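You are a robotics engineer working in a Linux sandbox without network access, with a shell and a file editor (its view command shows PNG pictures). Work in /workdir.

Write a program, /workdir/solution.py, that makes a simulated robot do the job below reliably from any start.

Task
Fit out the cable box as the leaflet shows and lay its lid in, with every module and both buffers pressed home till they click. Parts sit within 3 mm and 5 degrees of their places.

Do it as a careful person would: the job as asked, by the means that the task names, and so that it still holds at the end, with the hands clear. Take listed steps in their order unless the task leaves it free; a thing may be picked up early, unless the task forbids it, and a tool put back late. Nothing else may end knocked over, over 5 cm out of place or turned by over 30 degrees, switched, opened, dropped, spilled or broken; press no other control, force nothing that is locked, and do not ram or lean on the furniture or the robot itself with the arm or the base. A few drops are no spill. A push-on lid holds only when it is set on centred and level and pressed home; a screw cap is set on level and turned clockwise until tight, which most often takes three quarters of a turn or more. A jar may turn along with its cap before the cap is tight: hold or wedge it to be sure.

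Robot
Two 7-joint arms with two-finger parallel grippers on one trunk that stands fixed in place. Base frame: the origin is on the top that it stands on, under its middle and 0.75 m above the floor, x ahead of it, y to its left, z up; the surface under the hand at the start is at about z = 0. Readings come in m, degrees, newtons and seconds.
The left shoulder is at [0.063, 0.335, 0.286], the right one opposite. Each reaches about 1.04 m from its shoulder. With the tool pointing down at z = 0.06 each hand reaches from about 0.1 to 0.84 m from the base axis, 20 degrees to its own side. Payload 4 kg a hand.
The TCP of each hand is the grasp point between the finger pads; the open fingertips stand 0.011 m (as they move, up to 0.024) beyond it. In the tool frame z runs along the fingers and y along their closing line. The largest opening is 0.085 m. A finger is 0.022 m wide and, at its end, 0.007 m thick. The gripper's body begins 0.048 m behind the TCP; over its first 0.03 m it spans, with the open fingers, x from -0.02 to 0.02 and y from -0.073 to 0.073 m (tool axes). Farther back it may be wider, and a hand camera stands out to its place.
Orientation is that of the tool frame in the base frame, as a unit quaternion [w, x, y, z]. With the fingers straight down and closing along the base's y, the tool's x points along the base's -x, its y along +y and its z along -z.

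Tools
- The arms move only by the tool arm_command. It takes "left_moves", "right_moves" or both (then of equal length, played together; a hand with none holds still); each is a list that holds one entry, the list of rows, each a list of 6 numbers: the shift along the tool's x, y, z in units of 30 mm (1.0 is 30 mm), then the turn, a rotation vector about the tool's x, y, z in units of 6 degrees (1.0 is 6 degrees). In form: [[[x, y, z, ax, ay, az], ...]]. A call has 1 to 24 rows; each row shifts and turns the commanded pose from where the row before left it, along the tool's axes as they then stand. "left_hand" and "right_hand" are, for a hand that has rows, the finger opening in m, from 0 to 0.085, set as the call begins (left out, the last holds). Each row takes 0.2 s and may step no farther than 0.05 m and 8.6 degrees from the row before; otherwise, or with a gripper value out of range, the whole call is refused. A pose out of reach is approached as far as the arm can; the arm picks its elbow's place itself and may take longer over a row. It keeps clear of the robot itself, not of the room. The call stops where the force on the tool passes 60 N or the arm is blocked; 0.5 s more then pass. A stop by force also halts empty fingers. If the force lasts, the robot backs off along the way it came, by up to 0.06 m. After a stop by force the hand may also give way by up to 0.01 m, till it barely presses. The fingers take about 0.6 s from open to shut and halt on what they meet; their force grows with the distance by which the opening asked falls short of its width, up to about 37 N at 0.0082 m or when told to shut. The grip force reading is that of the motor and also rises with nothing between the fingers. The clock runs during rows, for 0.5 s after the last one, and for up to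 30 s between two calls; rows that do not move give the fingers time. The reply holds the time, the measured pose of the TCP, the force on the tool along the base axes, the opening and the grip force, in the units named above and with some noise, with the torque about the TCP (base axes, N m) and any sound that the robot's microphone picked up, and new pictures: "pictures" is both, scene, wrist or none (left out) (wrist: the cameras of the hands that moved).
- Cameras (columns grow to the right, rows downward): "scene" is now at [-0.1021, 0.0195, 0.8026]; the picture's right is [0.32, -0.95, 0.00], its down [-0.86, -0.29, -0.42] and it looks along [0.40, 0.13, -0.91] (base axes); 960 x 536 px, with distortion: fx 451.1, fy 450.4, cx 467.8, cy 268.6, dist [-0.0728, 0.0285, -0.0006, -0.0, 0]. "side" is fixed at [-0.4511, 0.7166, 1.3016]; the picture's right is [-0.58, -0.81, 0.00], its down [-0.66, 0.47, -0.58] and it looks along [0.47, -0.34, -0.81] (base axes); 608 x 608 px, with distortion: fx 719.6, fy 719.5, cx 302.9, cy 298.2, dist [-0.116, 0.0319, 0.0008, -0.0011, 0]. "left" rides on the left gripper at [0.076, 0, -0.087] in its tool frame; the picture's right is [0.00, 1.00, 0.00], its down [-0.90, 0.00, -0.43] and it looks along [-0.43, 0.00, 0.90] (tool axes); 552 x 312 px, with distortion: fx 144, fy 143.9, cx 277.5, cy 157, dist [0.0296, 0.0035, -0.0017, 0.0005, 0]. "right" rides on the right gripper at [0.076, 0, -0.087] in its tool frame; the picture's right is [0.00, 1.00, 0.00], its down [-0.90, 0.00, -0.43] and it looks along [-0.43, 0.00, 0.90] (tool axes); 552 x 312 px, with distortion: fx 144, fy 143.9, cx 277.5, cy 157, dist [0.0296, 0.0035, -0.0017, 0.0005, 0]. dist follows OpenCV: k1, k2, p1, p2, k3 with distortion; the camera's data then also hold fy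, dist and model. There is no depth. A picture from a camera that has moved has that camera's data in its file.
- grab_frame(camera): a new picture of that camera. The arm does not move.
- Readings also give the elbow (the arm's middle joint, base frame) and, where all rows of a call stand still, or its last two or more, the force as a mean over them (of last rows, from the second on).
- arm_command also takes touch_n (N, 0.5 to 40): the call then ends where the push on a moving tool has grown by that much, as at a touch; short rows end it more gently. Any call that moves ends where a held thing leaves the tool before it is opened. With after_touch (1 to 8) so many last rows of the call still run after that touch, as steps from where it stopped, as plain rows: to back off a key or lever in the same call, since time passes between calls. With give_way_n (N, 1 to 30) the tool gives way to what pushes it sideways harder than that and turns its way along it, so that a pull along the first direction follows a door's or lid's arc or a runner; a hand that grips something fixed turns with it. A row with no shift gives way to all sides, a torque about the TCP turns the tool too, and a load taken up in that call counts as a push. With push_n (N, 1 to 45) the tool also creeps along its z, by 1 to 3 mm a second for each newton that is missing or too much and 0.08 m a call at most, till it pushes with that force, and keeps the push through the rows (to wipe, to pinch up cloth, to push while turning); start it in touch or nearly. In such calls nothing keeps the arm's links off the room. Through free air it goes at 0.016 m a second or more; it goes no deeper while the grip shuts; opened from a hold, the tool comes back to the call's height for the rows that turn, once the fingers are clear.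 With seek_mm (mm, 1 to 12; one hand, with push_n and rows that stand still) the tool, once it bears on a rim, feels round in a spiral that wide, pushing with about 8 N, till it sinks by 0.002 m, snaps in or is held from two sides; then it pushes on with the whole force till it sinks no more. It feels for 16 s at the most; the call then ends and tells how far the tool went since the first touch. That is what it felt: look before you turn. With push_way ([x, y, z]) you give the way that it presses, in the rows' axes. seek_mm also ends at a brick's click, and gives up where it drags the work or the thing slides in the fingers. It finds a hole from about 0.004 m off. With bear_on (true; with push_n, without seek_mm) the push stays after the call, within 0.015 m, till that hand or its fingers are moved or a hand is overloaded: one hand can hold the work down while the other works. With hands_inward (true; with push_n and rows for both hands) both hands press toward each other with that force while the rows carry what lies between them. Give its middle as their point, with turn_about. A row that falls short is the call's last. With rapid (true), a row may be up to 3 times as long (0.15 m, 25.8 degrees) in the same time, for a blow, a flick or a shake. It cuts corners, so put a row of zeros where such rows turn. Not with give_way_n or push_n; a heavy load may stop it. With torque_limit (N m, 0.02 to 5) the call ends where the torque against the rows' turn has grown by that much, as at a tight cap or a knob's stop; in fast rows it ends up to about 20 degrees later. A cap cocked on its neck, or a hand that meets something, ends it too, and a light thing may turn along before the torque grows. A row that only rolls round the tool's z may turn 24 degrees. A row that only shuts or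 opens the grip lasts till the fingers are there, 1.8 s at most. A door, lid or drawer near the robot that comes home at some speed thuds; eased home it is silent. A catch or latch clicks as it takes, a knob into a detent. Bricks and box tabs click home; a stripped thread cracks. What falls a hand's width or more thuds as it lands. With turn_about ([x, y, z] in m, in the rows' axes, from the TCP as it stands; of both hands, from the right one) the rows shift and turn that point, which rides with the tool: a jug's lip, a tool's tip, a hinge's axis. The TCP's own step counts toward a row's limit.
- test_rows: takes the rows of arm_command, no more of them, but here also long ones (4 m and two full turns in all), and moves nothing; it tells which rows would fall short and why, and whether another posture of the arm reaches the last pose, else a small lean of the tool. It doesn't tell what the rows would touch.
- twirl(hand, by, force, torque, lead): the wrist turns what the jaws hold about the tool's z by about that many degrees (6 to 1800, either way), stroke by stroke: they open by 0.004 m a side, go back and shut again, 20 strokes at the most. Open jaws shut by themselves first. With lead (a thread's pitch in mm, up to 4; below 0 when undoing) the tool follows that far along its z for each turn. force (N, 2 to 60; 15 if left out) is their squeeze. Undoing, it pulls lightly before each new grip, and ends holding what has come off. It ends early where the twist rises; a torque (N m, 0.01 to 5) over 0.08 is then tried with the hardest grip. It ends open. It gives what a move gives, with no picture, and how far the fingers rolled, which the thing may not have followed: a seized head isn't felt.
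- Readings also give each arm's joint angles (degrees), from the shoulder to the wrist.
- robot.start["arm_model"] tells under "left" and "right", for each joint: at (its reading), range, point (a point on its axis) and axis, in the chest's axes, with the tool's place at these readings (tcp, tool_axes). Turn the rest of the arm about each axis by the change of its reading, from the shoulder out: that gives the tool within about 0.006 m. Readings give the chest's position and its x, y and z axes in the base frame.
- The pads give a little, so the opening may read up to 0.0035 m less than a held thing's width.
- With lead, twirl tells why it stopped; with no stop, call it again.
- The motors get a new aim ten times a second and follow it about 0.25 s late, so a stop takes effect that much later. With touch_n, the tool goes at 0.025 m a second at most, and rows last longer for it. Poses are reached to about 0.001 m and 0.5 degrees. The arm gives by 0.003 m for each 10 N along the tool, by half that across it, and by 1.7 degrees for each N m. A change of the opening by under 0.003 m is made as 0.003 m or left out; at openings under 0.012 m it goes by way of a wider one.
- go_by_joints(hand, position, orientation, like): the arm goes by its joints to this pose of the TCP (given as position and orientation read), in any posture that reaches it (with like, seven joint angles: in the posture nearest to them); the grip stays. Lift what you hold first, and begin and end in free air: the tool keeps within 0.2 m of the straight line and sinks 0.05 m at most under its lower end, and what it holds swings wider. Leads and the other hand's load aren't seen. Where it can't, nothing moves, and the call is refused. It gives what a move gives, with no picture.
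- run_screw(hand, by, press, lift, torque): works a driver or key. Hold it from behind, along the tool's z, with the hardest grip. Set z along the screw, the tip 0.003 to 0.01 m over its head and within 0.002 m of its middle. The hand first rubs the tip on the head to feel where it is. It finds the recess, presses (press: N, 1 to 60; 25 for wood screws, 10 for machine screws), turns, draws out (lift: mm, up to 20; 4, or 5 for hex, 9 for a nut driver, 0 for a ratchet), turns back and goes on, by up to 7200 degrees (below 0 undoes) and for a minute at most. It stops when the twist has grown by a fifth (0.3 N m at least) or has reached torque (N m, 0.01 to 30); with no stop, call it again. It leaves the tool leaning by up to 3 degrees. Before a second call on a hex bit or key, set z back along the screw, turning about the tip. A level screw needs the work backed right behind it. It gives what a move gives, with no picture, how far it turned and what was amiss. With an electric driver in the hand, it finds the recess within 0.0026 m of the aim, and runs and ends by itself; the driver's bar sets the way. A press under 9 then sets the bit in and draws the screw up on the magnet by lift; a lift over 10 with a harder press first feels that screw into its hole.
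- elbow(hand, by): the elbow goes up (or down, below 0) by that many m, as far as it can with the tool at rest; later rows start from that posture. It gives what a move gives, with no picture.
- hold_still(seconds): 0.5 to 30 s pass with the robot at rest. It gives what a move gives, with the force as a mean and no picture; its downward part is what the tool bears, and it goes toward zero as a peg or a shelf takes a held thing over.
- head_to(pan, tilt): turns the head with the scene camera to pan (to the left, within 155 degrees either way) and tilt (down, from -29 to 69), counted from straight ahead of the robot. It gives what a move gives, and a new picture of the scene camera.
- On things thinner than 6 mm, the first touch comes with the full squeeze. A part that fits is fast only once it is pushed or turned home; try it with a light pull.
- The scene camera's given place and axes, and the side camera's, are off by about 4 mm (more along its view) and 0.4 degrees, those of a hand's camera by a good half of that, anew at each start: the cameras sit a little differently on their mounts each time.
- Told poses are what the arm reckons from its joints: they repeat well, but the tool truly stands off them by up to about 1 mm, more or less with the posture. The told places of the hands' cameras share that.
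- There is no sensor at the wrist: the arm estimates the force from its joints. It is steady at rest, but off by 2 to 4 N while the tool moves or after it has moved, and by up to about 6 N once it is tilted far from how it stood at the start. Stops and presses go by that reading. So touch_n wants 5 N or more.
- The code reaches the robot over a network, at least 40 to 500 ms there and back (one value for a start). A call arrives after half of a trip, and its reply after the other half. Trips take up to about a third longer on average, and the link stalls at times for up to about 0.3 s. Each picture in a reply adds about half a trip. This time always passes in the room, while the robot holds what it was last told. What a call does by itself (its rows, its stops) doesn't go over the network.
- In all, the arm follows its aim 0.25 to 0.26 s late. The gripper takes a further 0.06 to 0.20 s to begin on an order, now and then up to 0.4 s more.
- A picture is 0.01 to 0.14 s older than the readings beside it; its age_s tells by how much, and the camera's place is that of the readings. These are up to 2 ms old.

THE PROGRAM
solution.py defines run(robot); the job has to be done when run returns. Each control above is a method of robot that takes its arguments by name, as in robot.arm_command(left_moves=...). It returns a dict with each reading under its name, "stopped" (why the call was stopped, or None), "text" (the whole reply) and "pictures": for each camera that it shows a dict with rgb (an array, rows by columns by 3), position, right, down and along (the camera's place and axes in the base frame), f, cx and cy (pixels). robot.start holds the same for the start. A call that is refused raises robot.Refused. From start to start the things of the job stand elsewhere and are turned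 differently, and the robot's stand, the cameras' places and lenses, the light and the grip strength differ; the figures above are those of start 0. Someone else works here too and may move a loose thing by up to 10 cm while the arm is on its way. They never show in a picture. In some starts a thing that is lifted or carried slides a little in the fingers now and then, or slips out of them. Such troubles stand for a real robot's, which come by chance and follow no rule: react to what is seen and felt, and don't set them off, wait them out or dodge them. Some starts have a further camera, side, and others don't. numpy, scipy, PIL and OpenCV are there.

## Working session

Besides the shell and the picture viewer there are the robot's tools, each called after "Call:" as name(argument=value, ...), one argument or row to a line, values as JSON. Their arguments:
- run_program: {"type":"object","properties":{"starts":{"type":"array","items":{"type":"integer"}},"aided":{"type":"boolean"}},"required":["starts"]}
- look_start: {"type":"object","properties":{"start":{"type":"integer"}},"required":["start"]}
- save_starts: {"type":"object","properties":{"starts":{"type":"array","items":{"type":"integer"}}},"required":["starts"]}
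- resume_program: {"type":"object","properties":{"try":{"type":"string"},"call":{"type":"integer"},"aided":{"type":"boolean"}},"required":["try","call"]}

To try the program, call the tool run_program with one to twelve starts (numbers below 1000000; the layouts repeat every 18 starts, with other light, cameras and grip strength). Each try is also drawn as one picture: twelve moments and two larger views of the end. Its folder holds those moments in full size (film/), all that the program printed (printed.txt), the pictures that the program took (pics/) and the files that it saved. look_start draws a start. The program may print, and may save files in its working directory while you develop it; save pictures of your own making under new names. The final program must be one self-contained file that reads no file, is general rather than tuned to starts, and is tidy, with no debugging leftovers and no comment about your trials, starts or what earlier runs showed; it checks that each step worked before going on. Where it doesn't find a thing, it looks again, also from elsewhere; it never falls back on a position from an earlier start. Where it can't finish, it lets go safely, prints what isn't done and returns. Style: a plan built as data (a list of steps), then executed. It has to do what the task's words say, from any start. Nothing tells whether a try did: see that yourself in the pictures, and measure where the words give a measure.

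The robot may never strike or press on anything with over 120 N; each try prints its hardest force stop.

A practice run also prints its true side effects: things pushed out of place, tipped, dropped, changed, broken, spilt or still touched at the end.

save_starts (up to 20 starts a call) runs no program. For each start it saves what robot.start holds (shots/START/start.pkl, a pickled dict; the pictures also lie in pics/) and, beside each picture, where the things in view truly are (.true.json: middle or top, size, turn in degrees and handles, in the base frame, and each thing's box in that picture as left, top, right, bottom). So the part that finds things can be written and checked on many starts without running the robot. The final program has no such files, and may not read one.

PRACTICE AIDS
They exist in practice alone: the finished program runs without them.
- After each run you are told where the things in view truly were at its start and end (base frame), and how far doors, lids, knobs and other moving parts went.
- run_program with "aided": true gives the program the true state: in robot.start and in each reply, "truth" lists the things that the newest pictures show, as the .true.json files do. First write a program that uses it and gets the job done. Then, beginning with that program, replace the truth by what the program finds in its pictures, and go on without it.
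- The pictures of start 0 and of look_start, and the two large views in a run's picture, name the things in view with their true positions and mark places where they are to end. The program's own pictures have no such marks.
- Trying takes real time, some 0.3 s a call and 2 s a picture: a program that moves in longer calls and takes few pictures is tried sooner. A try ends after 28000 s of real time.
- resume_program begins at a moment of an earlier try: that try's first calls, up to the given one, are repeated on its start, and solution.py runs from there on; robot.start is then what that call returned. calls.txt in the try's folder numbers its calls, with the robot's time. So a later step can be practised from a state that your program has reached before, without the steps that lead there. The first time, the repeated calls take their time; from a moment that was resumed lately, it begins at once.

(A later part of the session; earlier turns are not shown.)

View /workdir/dev/grid0.png

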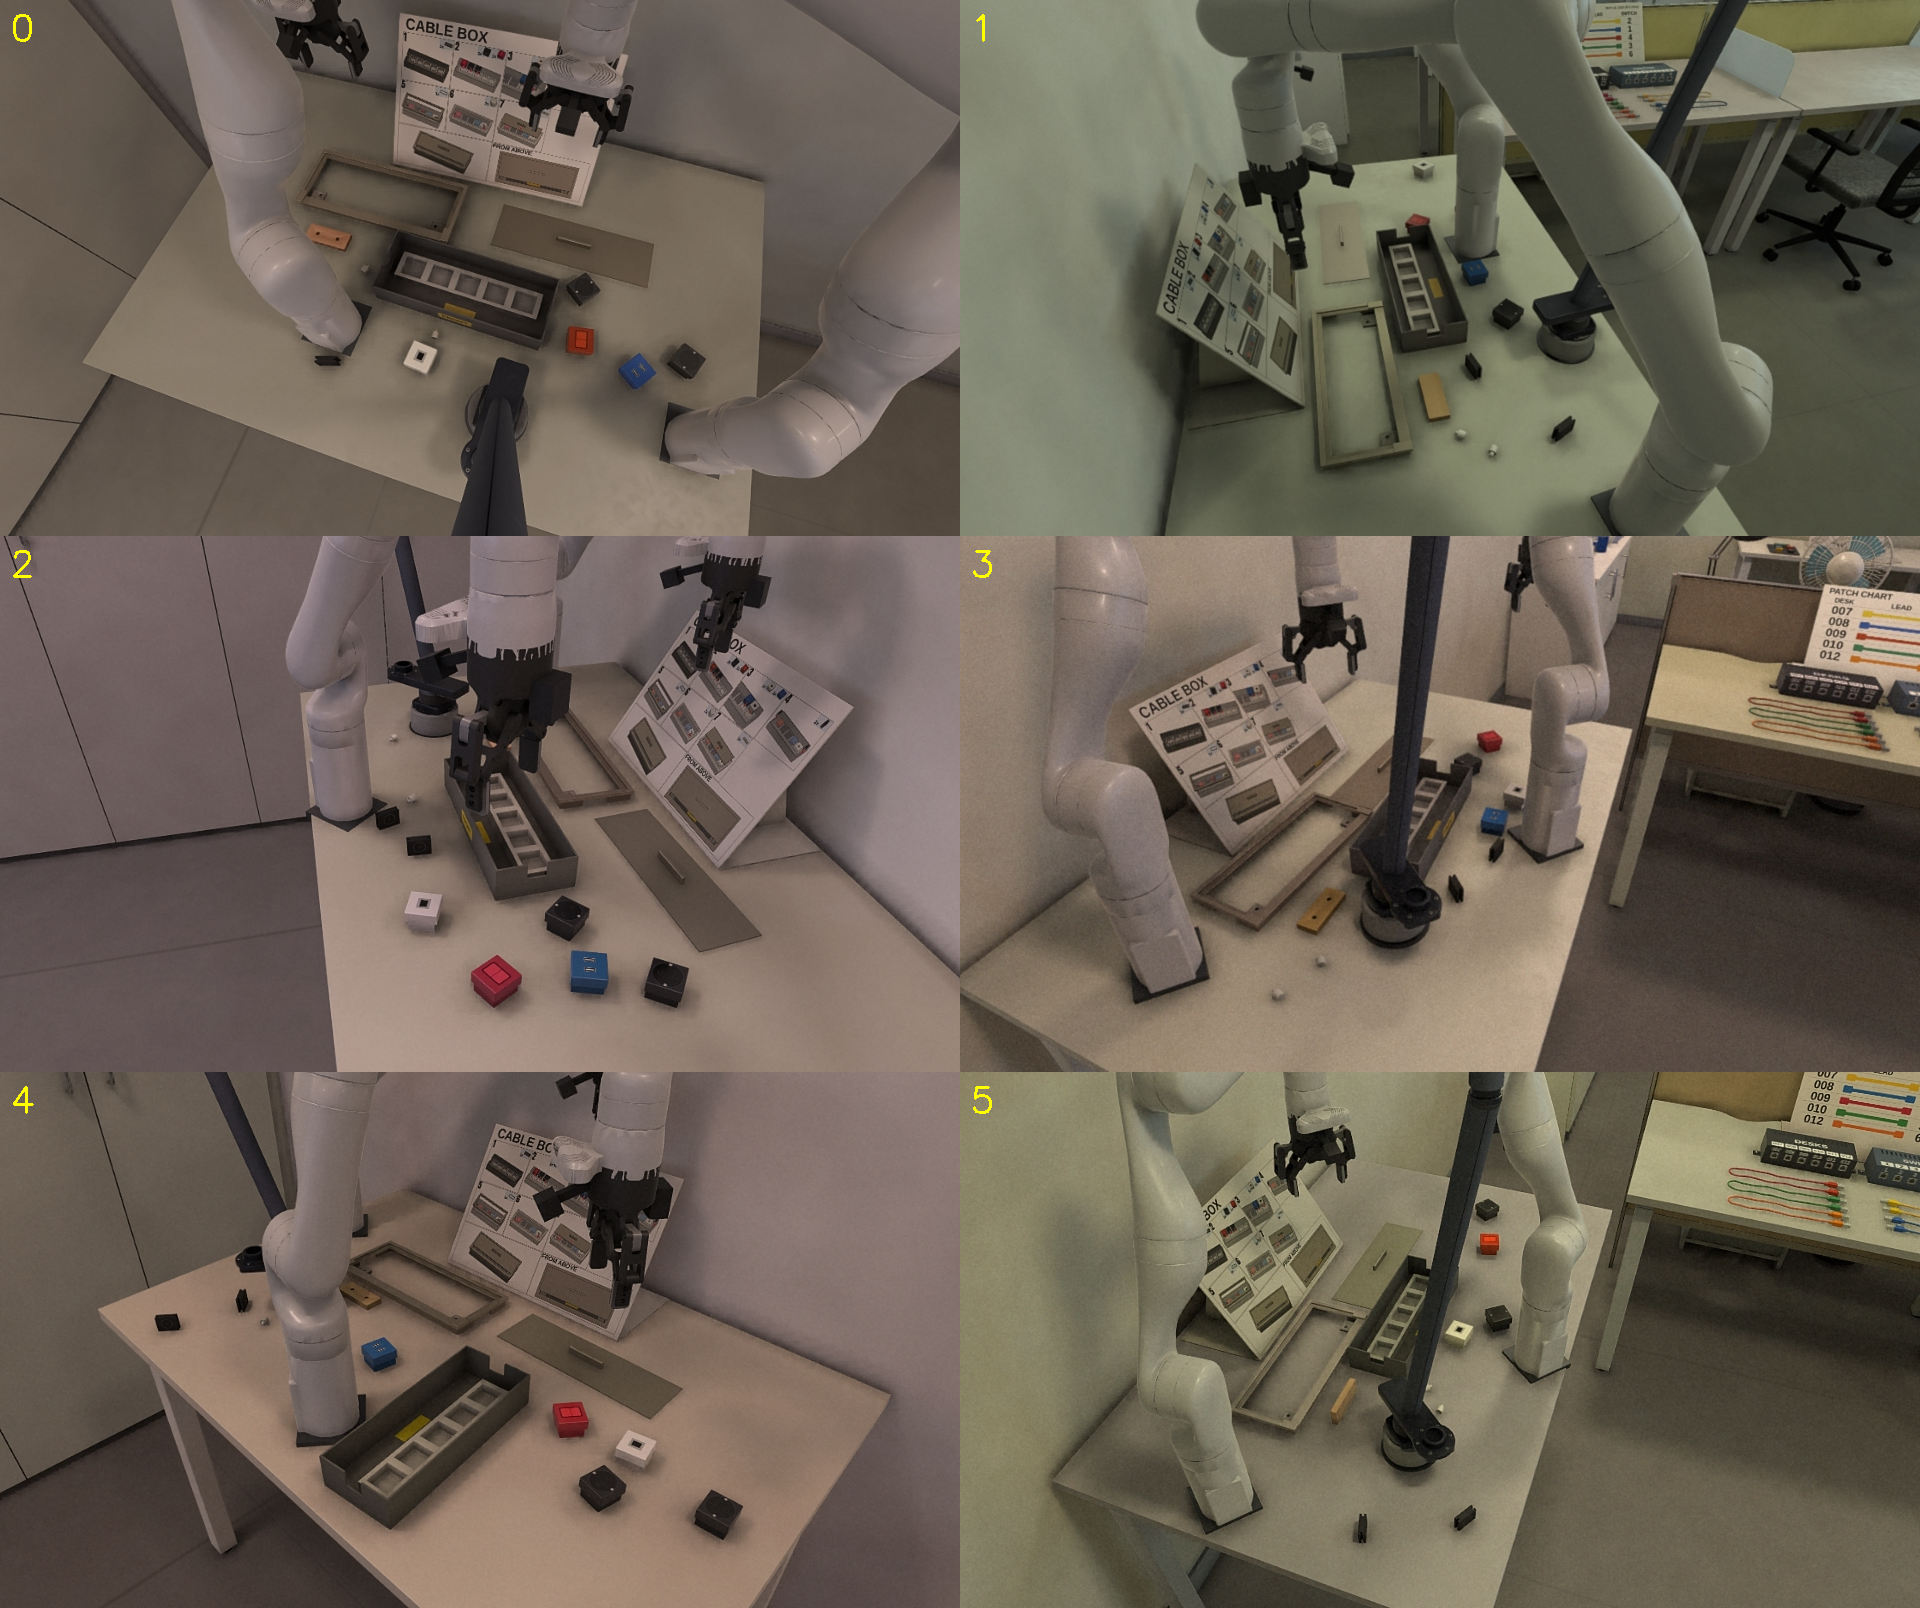

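View /workdir/dev/grid1.png

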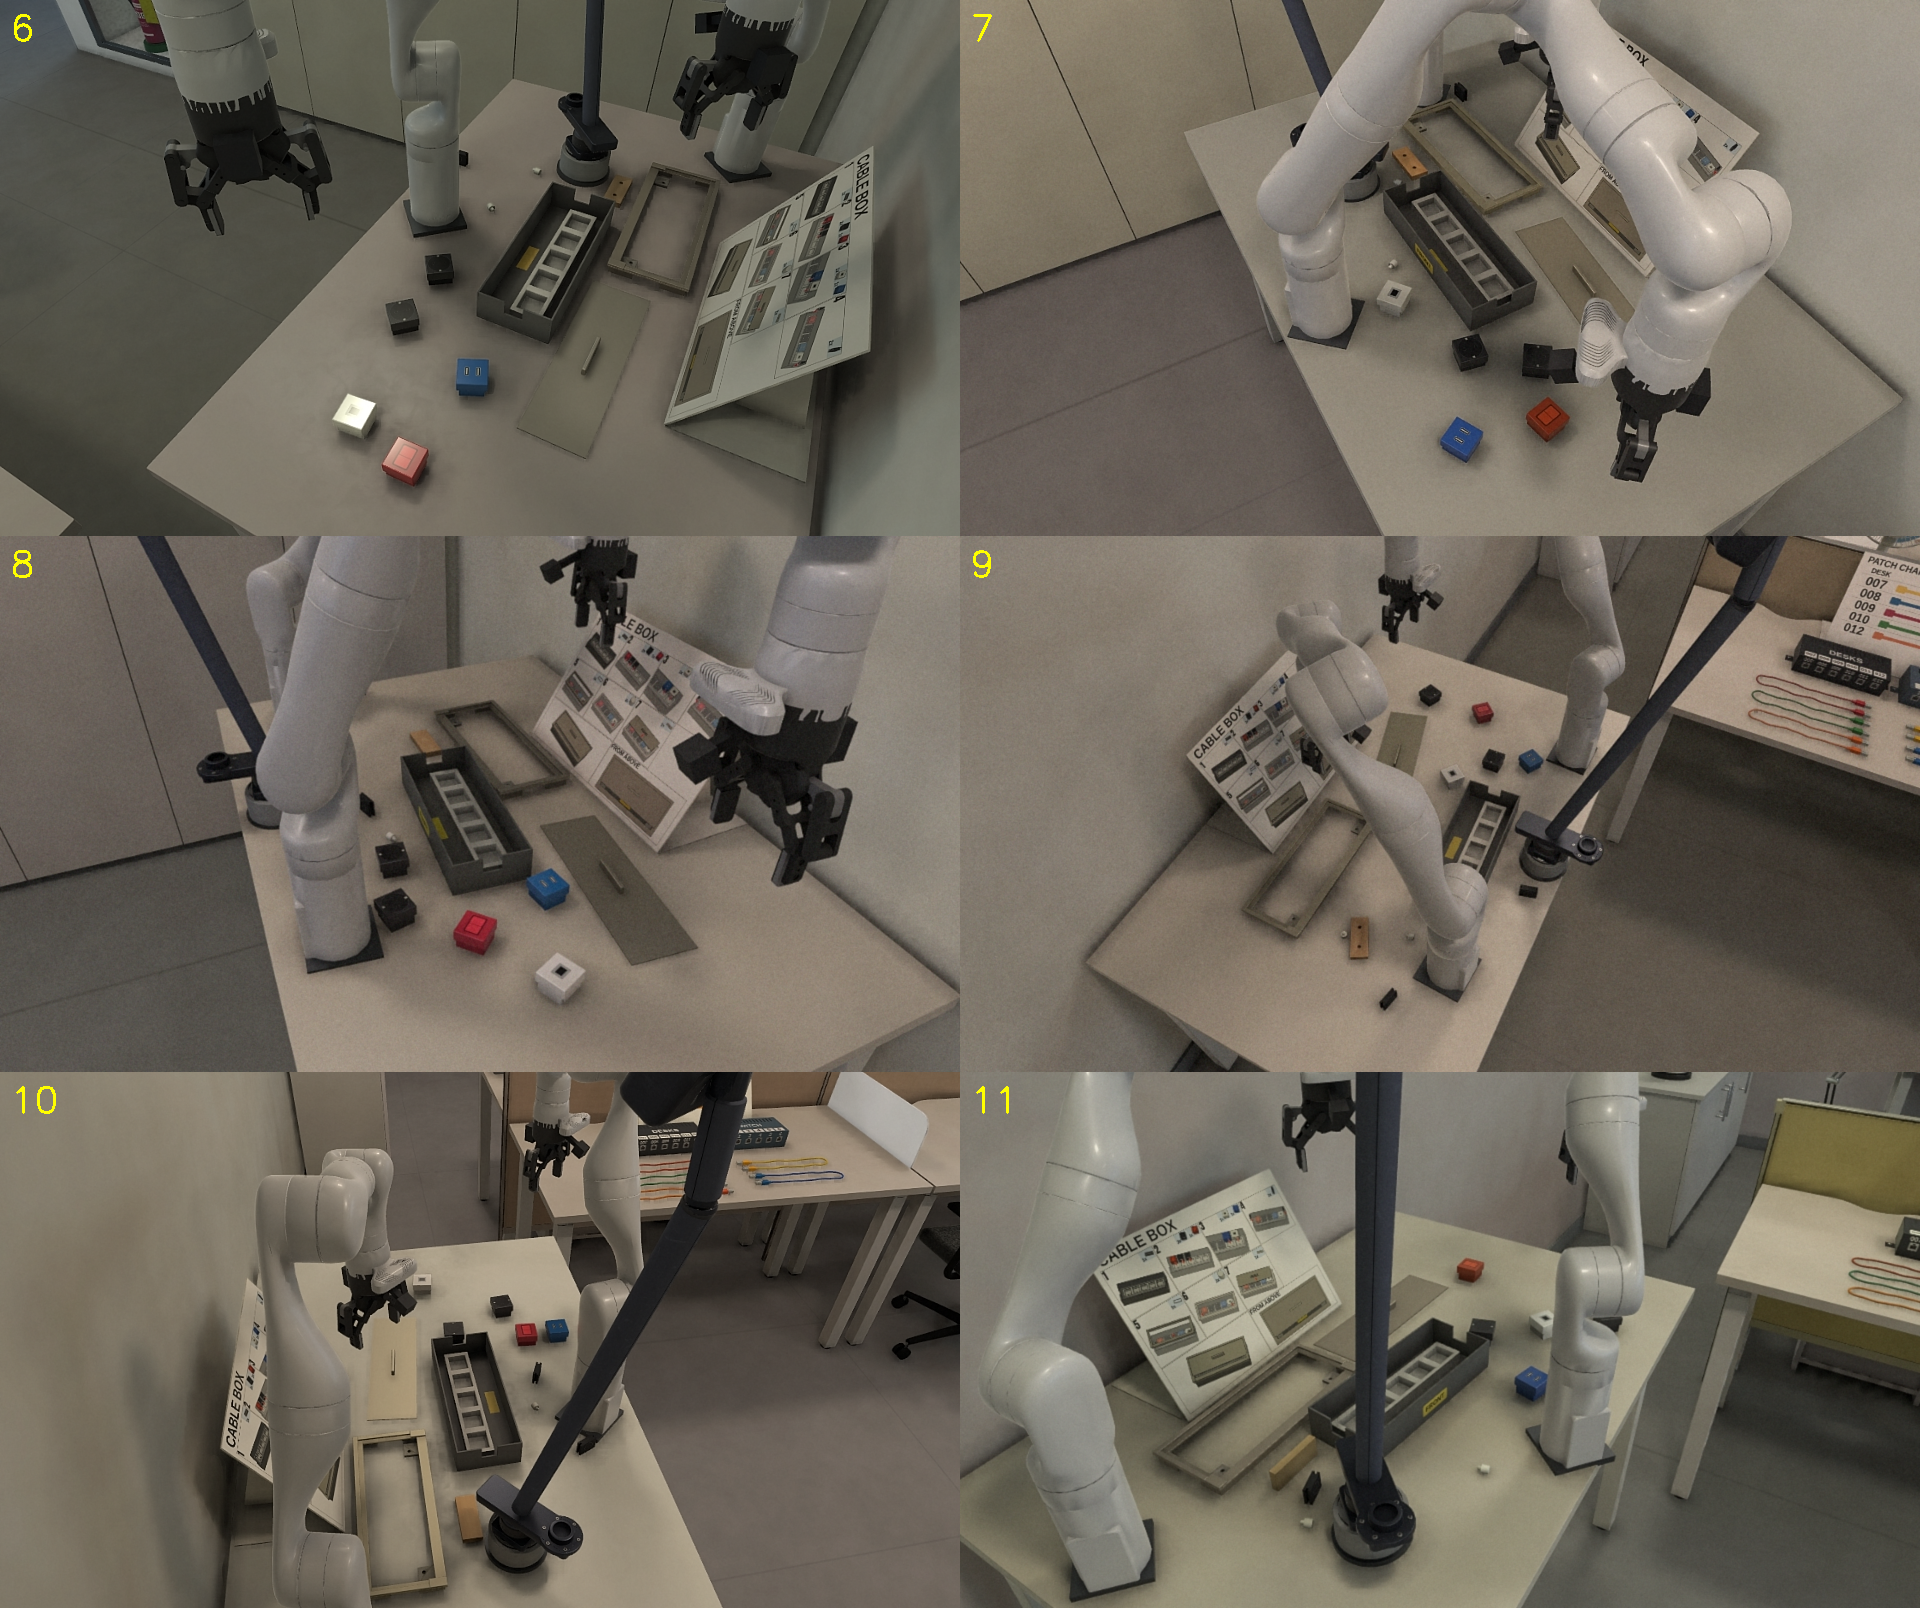

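View /workdir/dev/grid2.png

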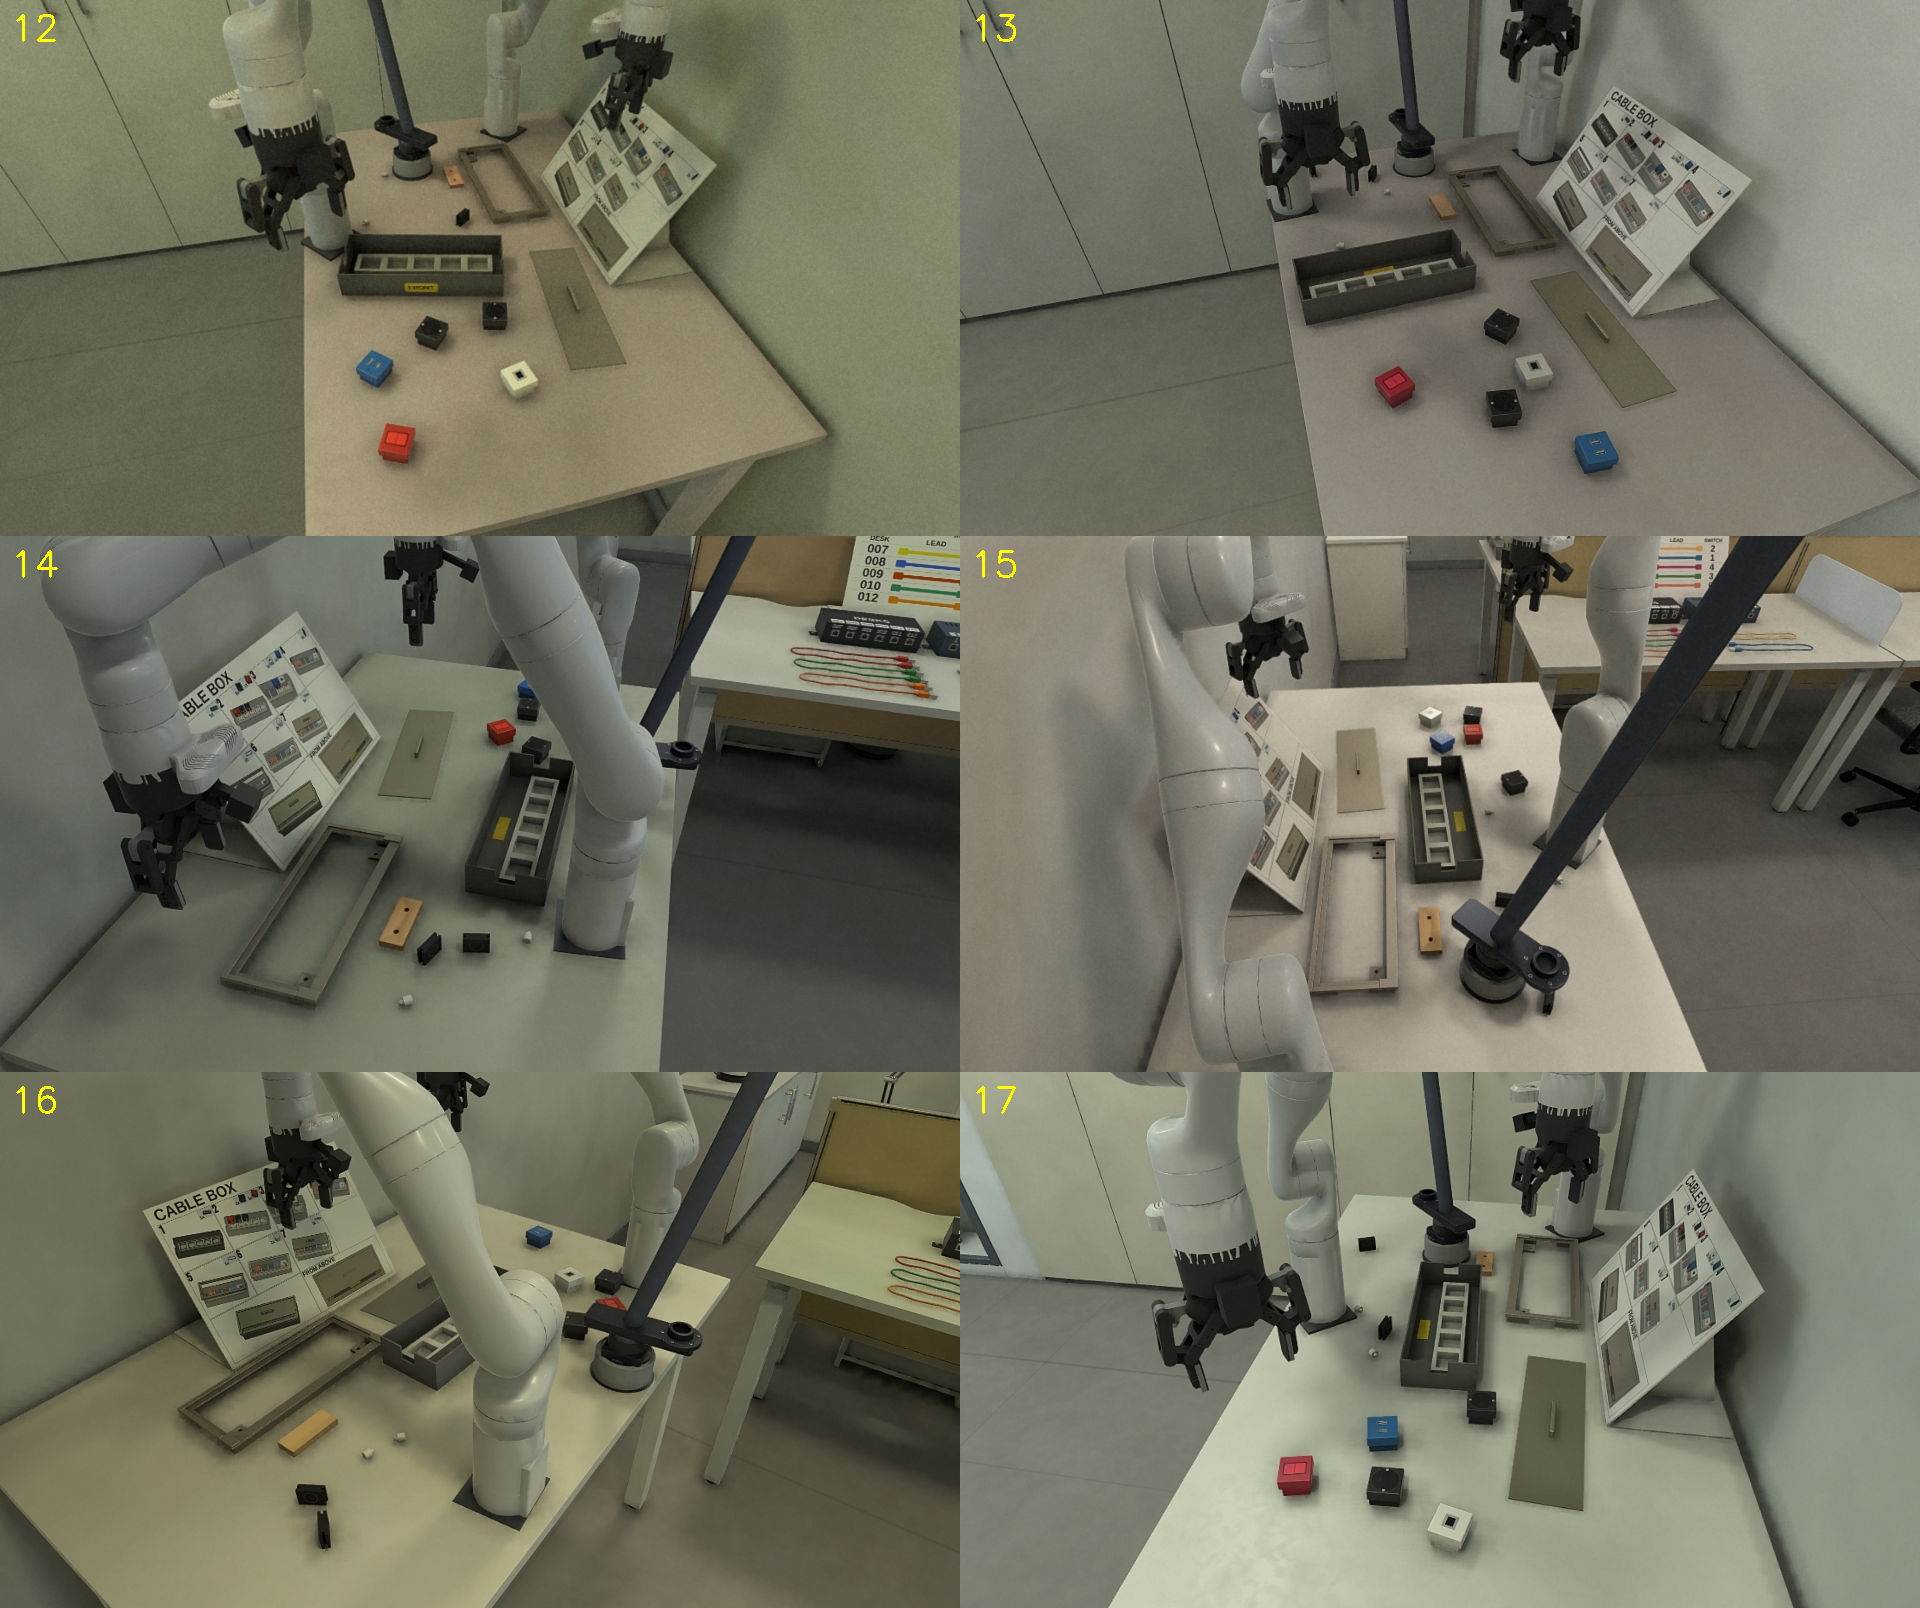

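```bash
cd /workdir; python3 -c "
import json,os
for i in range(18):
    f=f'shots/{i}/pics/000_scene.true.json'
    if not os.path.exists(f): continue
    T=json.load(open(f))
    print(i, [k for k in T if k not in ('time_s','things')], {k for t in T['things'] for k in t}-{'name','centre','size','yaw','tilt','foot_top_z','box'})
    print('  '+'; '.join(f\"{t['name'].split()[-1] if 'module' not in t['name'] else t['name'][:3]} {t['centre'][0]:.2f},{t['centre'][1]:.2f} y{t['yaw']:.0f}\"+(f\" t{t['tilt']}\" if t['tilt'] else '')+(f\" z{t['foot_top_z'][0]}\" if t['name']=='cable box' else '') for t in T['things']))
    s={(t['name'],tuple(t['size'])) for t in T['things']}
    if i==0: s0=s
    elif s!=s0: print('   diff',s-s0)
"
```

```text
0 [] set()
  box 0.20,0.12 y-90 z0.0; grommet 0.37,0.63 y25; grommet -0.01,0.31 y19; frame 0.35,0.36 y-89; lid 0.37,-0.05 y-89; swi 0.17,-0.10 y101; soc 0.27,-0.09 y-129; soc 0.19,-0.29 y66; cha 0.14,-0.21 y-127; dat 0.05,0.16 y176; buffer 0.18,0.33 y153 t91; buffer 0.10,0.15 y-175 t91; leaflet 0.54,0.17 y-87; holder 0.22,0.43 y-89
2 [] set()
  box 0.32,-0.23 y-40 z0.0; grommet 0.16,-0.33 y-23; grommet 0.25,-0.36 y135; frame 0.29,0.04 y-42; lid 0.59,-0.17 y-37; swi 0.50,-0.52 y-103; soc 0.67,-0.40 y11; soc 0.52,-0.37 y87; cha 0.58,-0.44 y-152; dat 0.35,-0.47 y-63; buffer 0.14,-0.25 y79 t91; buffer -0.03,-0.11 y83 t91; leaflet 0.55,0.09 y-40
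   diff set()
3 [] set()
  box 0.20,-0.14 y-46 z-0.009; grommet 0.07,-0.23 y-147; grommet 0.01,-0.11 y-96; frame 0.22,0.11 y-54; lid 0.44,-0.17 y-50; swi 0.41,-0.42 y176; soc 0.34,-0.32 y-164; soc 0.22,-0.47 y23; cha 0.14,-0.26 y-134; dat 0.19,-0.35 y-54; buffer -0.03,0.13 y168 t91; buffer -0.06,0.20 y-157 t91; leaflet 0.48,0.10 y-50; holder 0.07,0.10 y-50
4 [] set()
  box 0.21,-0.39 y-134 z-0.009; grommet -0.12,0.01 y178; grommet -0.25,-0.05 y90; frame 0.22,0.04 y-49; lid 0.49,-0.23 y-50; swi 0.42,-0.39 y90; soc 0.57,-0.59 y-47; soc 0.43,-0.53 y-153; cha 0.14,-0.19 y28; dat 0.50,-0.46 y-40; buffer -0.07,-0.05 y80 t91; leaflet 0.49,0.04 y-49
   diff set()
5 [] set()
  box 0.29,-0.15 y-51 z-0.007; grommet -0.11,0.15 y59; grommet -0.18,0.00 y10; frame 0.29,0.09 y-50; lid 0.51,-0.20 y-51; swi 0.42,-0.46 y147; soc 0.55,-0.54 y98; soc 0.19,-0.32 y-11; cha 0.52,-0.43 y-177; dat 0.19,-0.22 y-57; buffer 0.10,-0.10 y91 t91; buffer 0.05,-0.09 y128 t91; leaflet 0.55,0.07 y-49; holder 0.15,0.06 y-50 t90
6 [] set()
  box 0.25,-0.17 y-42 z-0.009; grommet -0.19,0.08 y141; grommet -0.09,-0.24 y-44; frame 0.21,0.08 y-41; lid 0.45,-0.18 y-43; swi 0.56,-0.48 y50; soc 0.22,-0.36 y-97; soc 0.31,-0.44 y91; cha 0.45,-0.36 y162; dat 0.47,-0.54 y54; buffer -0.02,-0.10 y38 t91; buffer 0.07,-0.22 y-172 t91; leaflet 0.50,0.09 y-42; holder 0.09,0.04 y-42
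7 [] set()
  box 0.24,-0.14 y-47 z-0.002; grommet 0.15,0.34 y-137; grommet -0.01,0.15 y-166; frame 0.20,0.14 y-45; lid 0.47,-0.15 y-53; swi 0.44,-0.44 y-37; soc 0.31,-0.35 y-148; soc 0.41,-0.34 y-173; cha 0.33,-0.50 y-20; dat 0.17,-0.28 y81; buffer 0.09,0.02 y-10 t91; buffer 0.14,-0.20 y70 t91; leaflet 0.51,0.11 y-47; holder 0.10,0.08 y-47
9 [] set()
  box 0.15,0.07 y97 z-0.007; grommet -0.01,0.10 y108; grommet 0.13,0.45 y-9; frame 0.44,0.27 y-87; lid 0.45,-0.10 y-70; swi 0.33,-0.34 y139; soc 0.48,-0.33 y72; soc 0.22,-0.20 y-176; cha 0.14,-0.24 y62; dat 0.29,-0.10 y146; buffer 0.16,0.31 y-163 t91; buffer 0.28,0.38 y44 t180; leaflet 0.65,0.09 y-86; holder 0.25,0.36 y-58
11 [] set()
  box 0.26,-0.13 y-56 z-0.009; grommet 0.15,0.37 y43; grommet 0.09,0.06 y58; frame 0.29,0.10 y-50; lid 0.52,-0.17 y-52; swi 0.61,-0.39 y132; soc 0.38,-0.32 y-31; soc 0.34,-0.56 y-8; cha 0.20,-0.34 y-64; dat 0.36,-0.44 y10; buffer 0.06,-0.18 y-126 t91; buffer 0.04,0.08 y-118 t91; leaflet 0.52,0.13 y-49
   diff set()
12 [] set()
  box 0.30,-0.29 y38 z-0.007; grommet -0.16,0.15 y80; grommet 0.25,-0.10 y4; frame 0.22,0.09 y-37; lid 0.58,-0.17 y-44; swi 0.53,-0.61 y118; soc 0.49,-0.31 y-143; soc 0.43,-0.41 y102; cha 0.40,-0.53 y-82; dat 0.61,-0.40 y-26; buffer -0.04,-0.07 y-122 t91; buffer 0.08,-0.25 y91 t91; leaflet 0.52,0.12 y-39
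   diff set()
14 [] set()
  box 0.18,0.14 y84 z-0.001; grommet 0.29,0.42 y-28; grommet 0.22,0.40 y-83; frame 0.47,0.36 y-96; lid 0.41,-0.09 y92; swi 0.26,-0.16 y126; soc 0.18,-0.10 y-112; soc 0.21,-0.26 y175; cha 0.21,-0.35 y155; dat 0.06,-0.15 y20; buffer 0.30,0.50 y-149 t91; buffer 0.15,0.37 y85 t91; leaflet 0.62,0.07 y-97; holder 0.34,0.37 y-97
15 [] set()
  box 0.29,-0.20 y-43 z-0.004; grommet -0.10,-0.01 y27; grommet 0.07,-0.12 y123; frame 0.26,0.06 y-44; lid 0.57,-0.22 y-39; swi 0.44,-0.49 y136; soc 0.49,-0.56 y-151; soc 0.25,-0.40 y155; cha 0.47,-0.41 y173; dat 0.57,-0.47 y91; buffer 0.23,-0.29 y40 t91; buffer 0.02,-0.23 y-27 t91; leaflet 0.54,0.06 y-44
   diff set()
17 [] set()
  box 0.24,-0.16 y-38 z-0.005; grommet 0.19,-0.26 y39; grommet -0.12,-0.14 y-17; frame 0.20,0.12 y-43; lid 0.53,-0.15 y-44; swi 0.43,-0.53 y-27; soc 0.52,-0.44 y53; soc 0.46,-0.24 y144; cha 0.43,-0.39 y-118; dat 0.62,-0.40 y-54; buffer 0.24,-0.31 y-178 t91; buffer 0.10,-0.27 y-170 t91; leaflet 0.49,0.12 y-40; holder 0.08,0.05 y-40
```

Call:
look_start(
  start=4,
)

```text
t: 0.0
left_position: [0.5415, -0.0486, 0.3072]
left_orientation: [0.001, 0.0, 1.0, -0.001]
left_ft_force: [0.0, 0.0, 0.0]
left_torque: [0.0, 0.0, 0.0]
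left_grip_width: 0.0853
left_grip_force: 0.1
left_joint angles: [38.1, 45.4, 0.0, 38.1, 0.0, 96.3, 142.0]
left_elbow: [0.2988, 0.1499, 0.5811]
right_position: [0.4276, -0.4489, 0.2927]
right_orientation: [0.0, -0.001, 1.0, 0.0]
right_ft_force: [0.0, 0.0, 0.0]
right_torque: [0.0, 0.0, 0.0]
right_grip_width: 0.0853
right_grip_force: 0.0
right_joint angles: [26.2, 16.3, 57.9, 97.2, -14.3, 74.4, -145.4]
right_elbow: [0.175, -0.2831, 0.688]
chest position: [0.0001, -0.0, 0.2859]
chest axes: [[1.0, 0.0001, 0.0], [-0.0001, 1.0, 0.0], [0.0, 0.0, 1.0]]
pictures: runs/002_start4/pics/000_scene.png, runs/002_start4/pics/000_right.png, runs/002_start4/pics/000_left.png, runs/002_start4/pics/000_side.png
```

View /workdir/runs/002_start4/pics/000_scene.png

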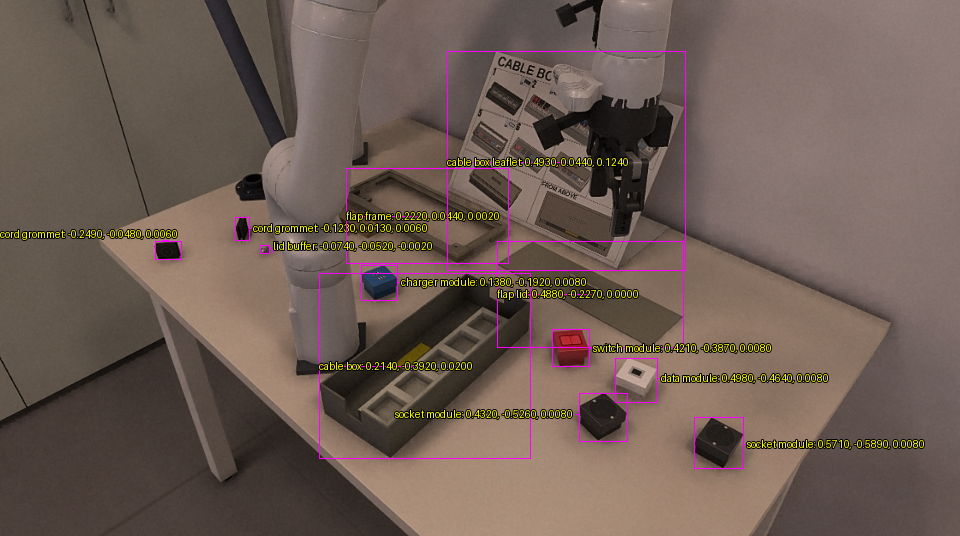

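```bash
cd /workdir; cat > dev/base0.py <<'EOF'
import numpy as np, pickle
from scipy.spatial.transform import Rotation as Rot
def q2R(q): return Rot.from_quat([q[1],q[2],q[3],q[0]]).as_matrix()
def Rz(d): return Rot.from_euler('z',d,degrees=True).as_matrix()
def Ry(d): return Rot.from_euler('y',d,degrees=True).as_matrix()
def Rx(d): return Rot.from_euler('x',d,degrees=True).as_matrix()
DOWN=np.diag([-1.,1,-1])
CAM=np.array([0.076,0,-0.087])
class B:
    def __init__(s,robot):
        s.r=robot; s.last=robot.start; s.shots=[]
    def pose(s,h): return np.array(s.last[h+'_position']),q2R(s.last[h+'_orientation'])
    def move(s,h,p,R,step=0.045,**kw):
        p0,R0=s.pose(h); p=np.array(p,float)
        rv=Rot.from_matrix(R0.T@R).as_rotvec(degrees=True)
        n=int(max(1,np.ceil(np.linalg.norm(p-p0)/step),np.ceil(np.linalg.norm(rv)/8)))
        rows=[]
        for i in range(n):
            Ri=R0@Rot.from_rotvec(rv*i/n,degrees=True).as_matrix()
            rows.append([*(Ri.T@(p-p0)/n/0.03),*(rv/n/6)])
        for i in range(0,n,24):
            s.last=s.r.arm_command(**{h+'_moves':[[list(map(float,r)) for r in rows[i:i+24]]]},**kw)
        p1,R1=s.pose(h)
        print('move',h,np.round(p,4),'err mm',np.round((p1-p)*1000,1),'deg',np.round(Rot.from_matrix(R1.T@R).as_rotvec(degrees=True),2),s.last['stopped'],s.last[h+'_joint angles'],s.last[h+'_ft_force'],s.last['t'])
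        return s.last
    def snap(s,c,tag=''):
        r=s.r.grab_frame(camera=c); s.shots.append((tag,c,r['pictures'][c],r.get('truth'))); return r
    def save(s): pickle.dump(s.shots,open('shots.pkl','wb'))
EOF
cat dev/base0.py > solution.py; cat >> solution.py <<'EOF'
def run(robot):
    b=B(robot)
    print(robot.start.get('truth'))
    r=b.move('left',[0.35,0.6,0.3],DOWN)
    print(r['text']); print([k for k in r])
    c=np.array([0.544,0.168,0.132]); Y=Rz(3)
    n=Y@np.array([-0.808,0,0.589]); up=Y@np.array([0.589,0,0.808]); lf=Y@np.array([0,1,0])
    R=Y@Ry(-28.5)@DOWN
    first=True
    for k,v in enumerate([0.14,0.07,0.0,-0.07]):
        for u in [-0.16,-0.08,0,0.08,0.16][::1 if k%2==0 else -1]:
            cam=c+up*v+lf*u+n*0.152
            b.move('right',cam-R@CAM,R)
            r=b.snap('right','leaf')
            if first: print(r['text'],[k for k in r]); first=False
    b.move('right',[0.3,-0.05,0.25],DOWN)
    b.move('right',[0.3,-0.3,0.3],DOWN)
    r=robot.head_to(pan=14,tilt=46)
    b.snap('scene','leafs')
    b.save()
EOF
```

```text
(no output)
```

Call:
run_program(
  starts=[0],
  aided=true,
)

```text
start 0: the program ran to its end; ended at 37 s after 45 calls; force stops 0; side effects: none; picture: runs/003_start0/film.png
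truly, at the start (base frame, m): cable box middle [0.196, 0.121, 0.029], turned -90.0 degrees; cord grommet middle [0.369, 0.63, 0.015], turned 25.0 degrees; cord grommet middle [-0.009, 0.312, 0.015], turned 19.0 degrees; flap frame middle [0.349, 0.359, 0.011], turned -89.0 degrees; flap lid middle [0.366, -0.049, 0.009], turned -89.0 degrees; switch module middle [0.166, -0.104, 0.016], turned 101.0 degrees; socket module middle [0.267, -0.087, 0.016], turned -129.0 degrees; socket module middle [0.189, -0.295, 0.016], turned 66.0 degrees; charger module middle [0.144, -0.212, 0.016], turned -127.0 degrees; data module middle [0.048, 0.156, 0.016], turned 176.0 degrees; lid buffer middle [0.183, 0.325, 0.006], turned 153.0 degrees; lid buffer middle [0.102, 0.149, 0.006], turned -175.0 degrees; cable box leaflet middle [0.544, 0.168, 0.132], turned -87.0 degrees; buffer holder middle [0.222, 0.426, 0.006], turned -89.0 degrees
truly, at the end (base frame, m): cable box middle [0.196, 0.121, 0.029], turned -90.0 degrees; cord grommet middle [0.369, 0.63, 0.015], turned 25.0 degrees; cord grommet middle [-0.009, 0.312, 0.015], turned 19.0 degrees; flap frame middle [0.349, 0.359, 0.011], turned -89.0 degrees; flap lid middle [0.366, -0.049, 0.009], turned -89.0 degrees; switch module middle [0.166, -0.104, 0.016], turned 101.0 degrees; socket module middle [0.267, -0.087, 0.016], turned -129.0 degrees; socket module middle [0.189, -0.295, 0.016], turned 66.0 degrees; charger module middle [0.144, -0.212, 0.016], turned -127.0 degrees; data module middle [0.048, 0.156, 0.016], turned 176.0 degrees; lid buffer middle [0.183, 0.325, 0.006], turned 153.0 degrees; lid buffer middle [0.102, 0.149, 0.006], turned -175.0 degrees; buffer holder middle [0.222, 0.426, 0.006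], turned -89.0 degrees
7.7, 15.0, 1.7, 7.3, 91.0, 132.2] [0.8, 1.2, -2.5] 12.3
move right [0.5665 0.2493 0.2379] err mm [ 1.7 -1.   3.4] deg [0.29 0.47 0.  ] None [61.6, 58.3, 16.1, 31.2, 9.1, 73.0, 126.6] [-0.2, 1.0, -1.1] 13.8
move right [0.5707 0.1694 0.2379] err mm [-1.6  0.6 -3.2] deg [ 0.04 -0.6   0.3 ] None [59.8, 46.7, 15.2, 56.3, 11.0, 59.4, 128.0] [0.4, 1.1, -1.5] 15.1
move right [0.5749 0.0895 0.2379] err mm [-0.1 -0.   0.8] deg [-0.08 -0.12 -0.14] None [57.2, 38.0, 16.7, 72.9, 11.5, 49.7, 131.1] [-0.1, 3.2, -2.7] 16.4
move right [0.5791 0.0096 0.2379] err mm [-1.1  0.2 -0.2] deg [ 0.05  0.24 -0.05] None [51.5, 30.9, 15.5, 85.9, 13.4, 41.5, 135.0] [-0.3, 2.2, -4.2] 17.5
move right [0.5379 0.0075 0.1813] err mm [ 0.4 -0.8  0.5] deg [-0.17  0.1  -0.  ] None [57.8, 31.8, 19.4, 97.0, 15.6, 31.4, 128.1] [-0.8, 1.9, -2.8] 18.6
move right [0.5337 0.0874 0.1813] err mm [-0.1  1.  -0.1] deg [-0.39 -0.13  0.05] None [62.0, 38.4, 17.8, 84.2, 15.2, 40.1, 123.0] [0.3, 2.1, -4.0] 19.8
move right [0.5295 0.1672 0.1813] err mm [-0.5 -0.6 -0.2] deg [-0.11 -0.23 -0.25] None [65.3, 45.7, 17.7, 69.4, 12.4, 48.9, 121.2] [0.3, 1.2, -1.9] 20.9
move right [0.5253 0.2471 0.1813] err mm [-0.1  0.7  1. ] deg [ 0.33 -0.12  0.11] None [66.3, 55.3, 15.7, 48.5, 11.7, 61.1, 119.9] [-1.2, 1.0, -2.1] 22.0
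move right [0.5211 0.327  0.1813] err mm [-0.4 -2.  -0.5] deg [0.32 0.47 0.11] None [64.7, 75.7, 26.2, 2.1, -1.1, 87.2, 121.7] [0.2, 0.6, -2.3] 24.3
move right [0.48   0.3249 0.1248] err mm [-0.3  2.4  1.5] deg [-0.3  -0.24 -0.09] None [73.7, 70.2, 32.2, 27.9, -5.3, 71.2, 118.5] [0.4, 0.2, -3.7] 26.5
move right [0.4841 0.245  0.1248] err mm [ 1.2 -1.1 -1.4] deg [-0.   -0.01  0.19] None [77.0, 57.2, 31.4, 60.5, -2.2, 51.0, 122.0] [-0.9, 1.5, -2.3] 28.6
move right [0.4883 0.1651 0.1248] err mm [-1.2  0.7  0.3] deg [ 0.63  0.01 -0.09] None [77.4, 48.8, 32.5, 80.1, -1.8, 38.2, 125.9] [-1.0, 1.2, -3.6] 29.7
move right [0.4925 0.0852 0.1248] err mm [ 0.2 -0.2  1.1] deg [-0.01  0.21 -0.28] None [75.6, 42.4, 33.5, 94.5, -0.4, 29.0, 129.8] [-0.7, -0.1, -1.7] 30.8
move right [0.4967 0.0053 0.1248] err mm [-0.1  0.1  0.2] deg [-0.36 -0.38  0.16] None [69.9, 36.3, 31.8, 106.4, 3.2, 20.7, 133.6] [-0.3, 2.3, -1.3] 31.9
move right [ 0.3  -0.05  0.25] err mm [-1.   0.3 -1. ] deg [-0.11  0.46 -0.23] None [71.0, 11.9, 25.9, 105.4, -5.3, 63.7, 136.5] [0.0, -0.5, 0.0] 33.9
move right [ 0.3 -0.3  0.3] err mm [ 1.5 -0.3 -0.4] deg [ 0.11 -0.11  0.34] None [57.4, -12.3, 41.3, 116.0, 8.3, 73.6, 161.2] [-1.0, 0.8, -1.1] 35.8
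```

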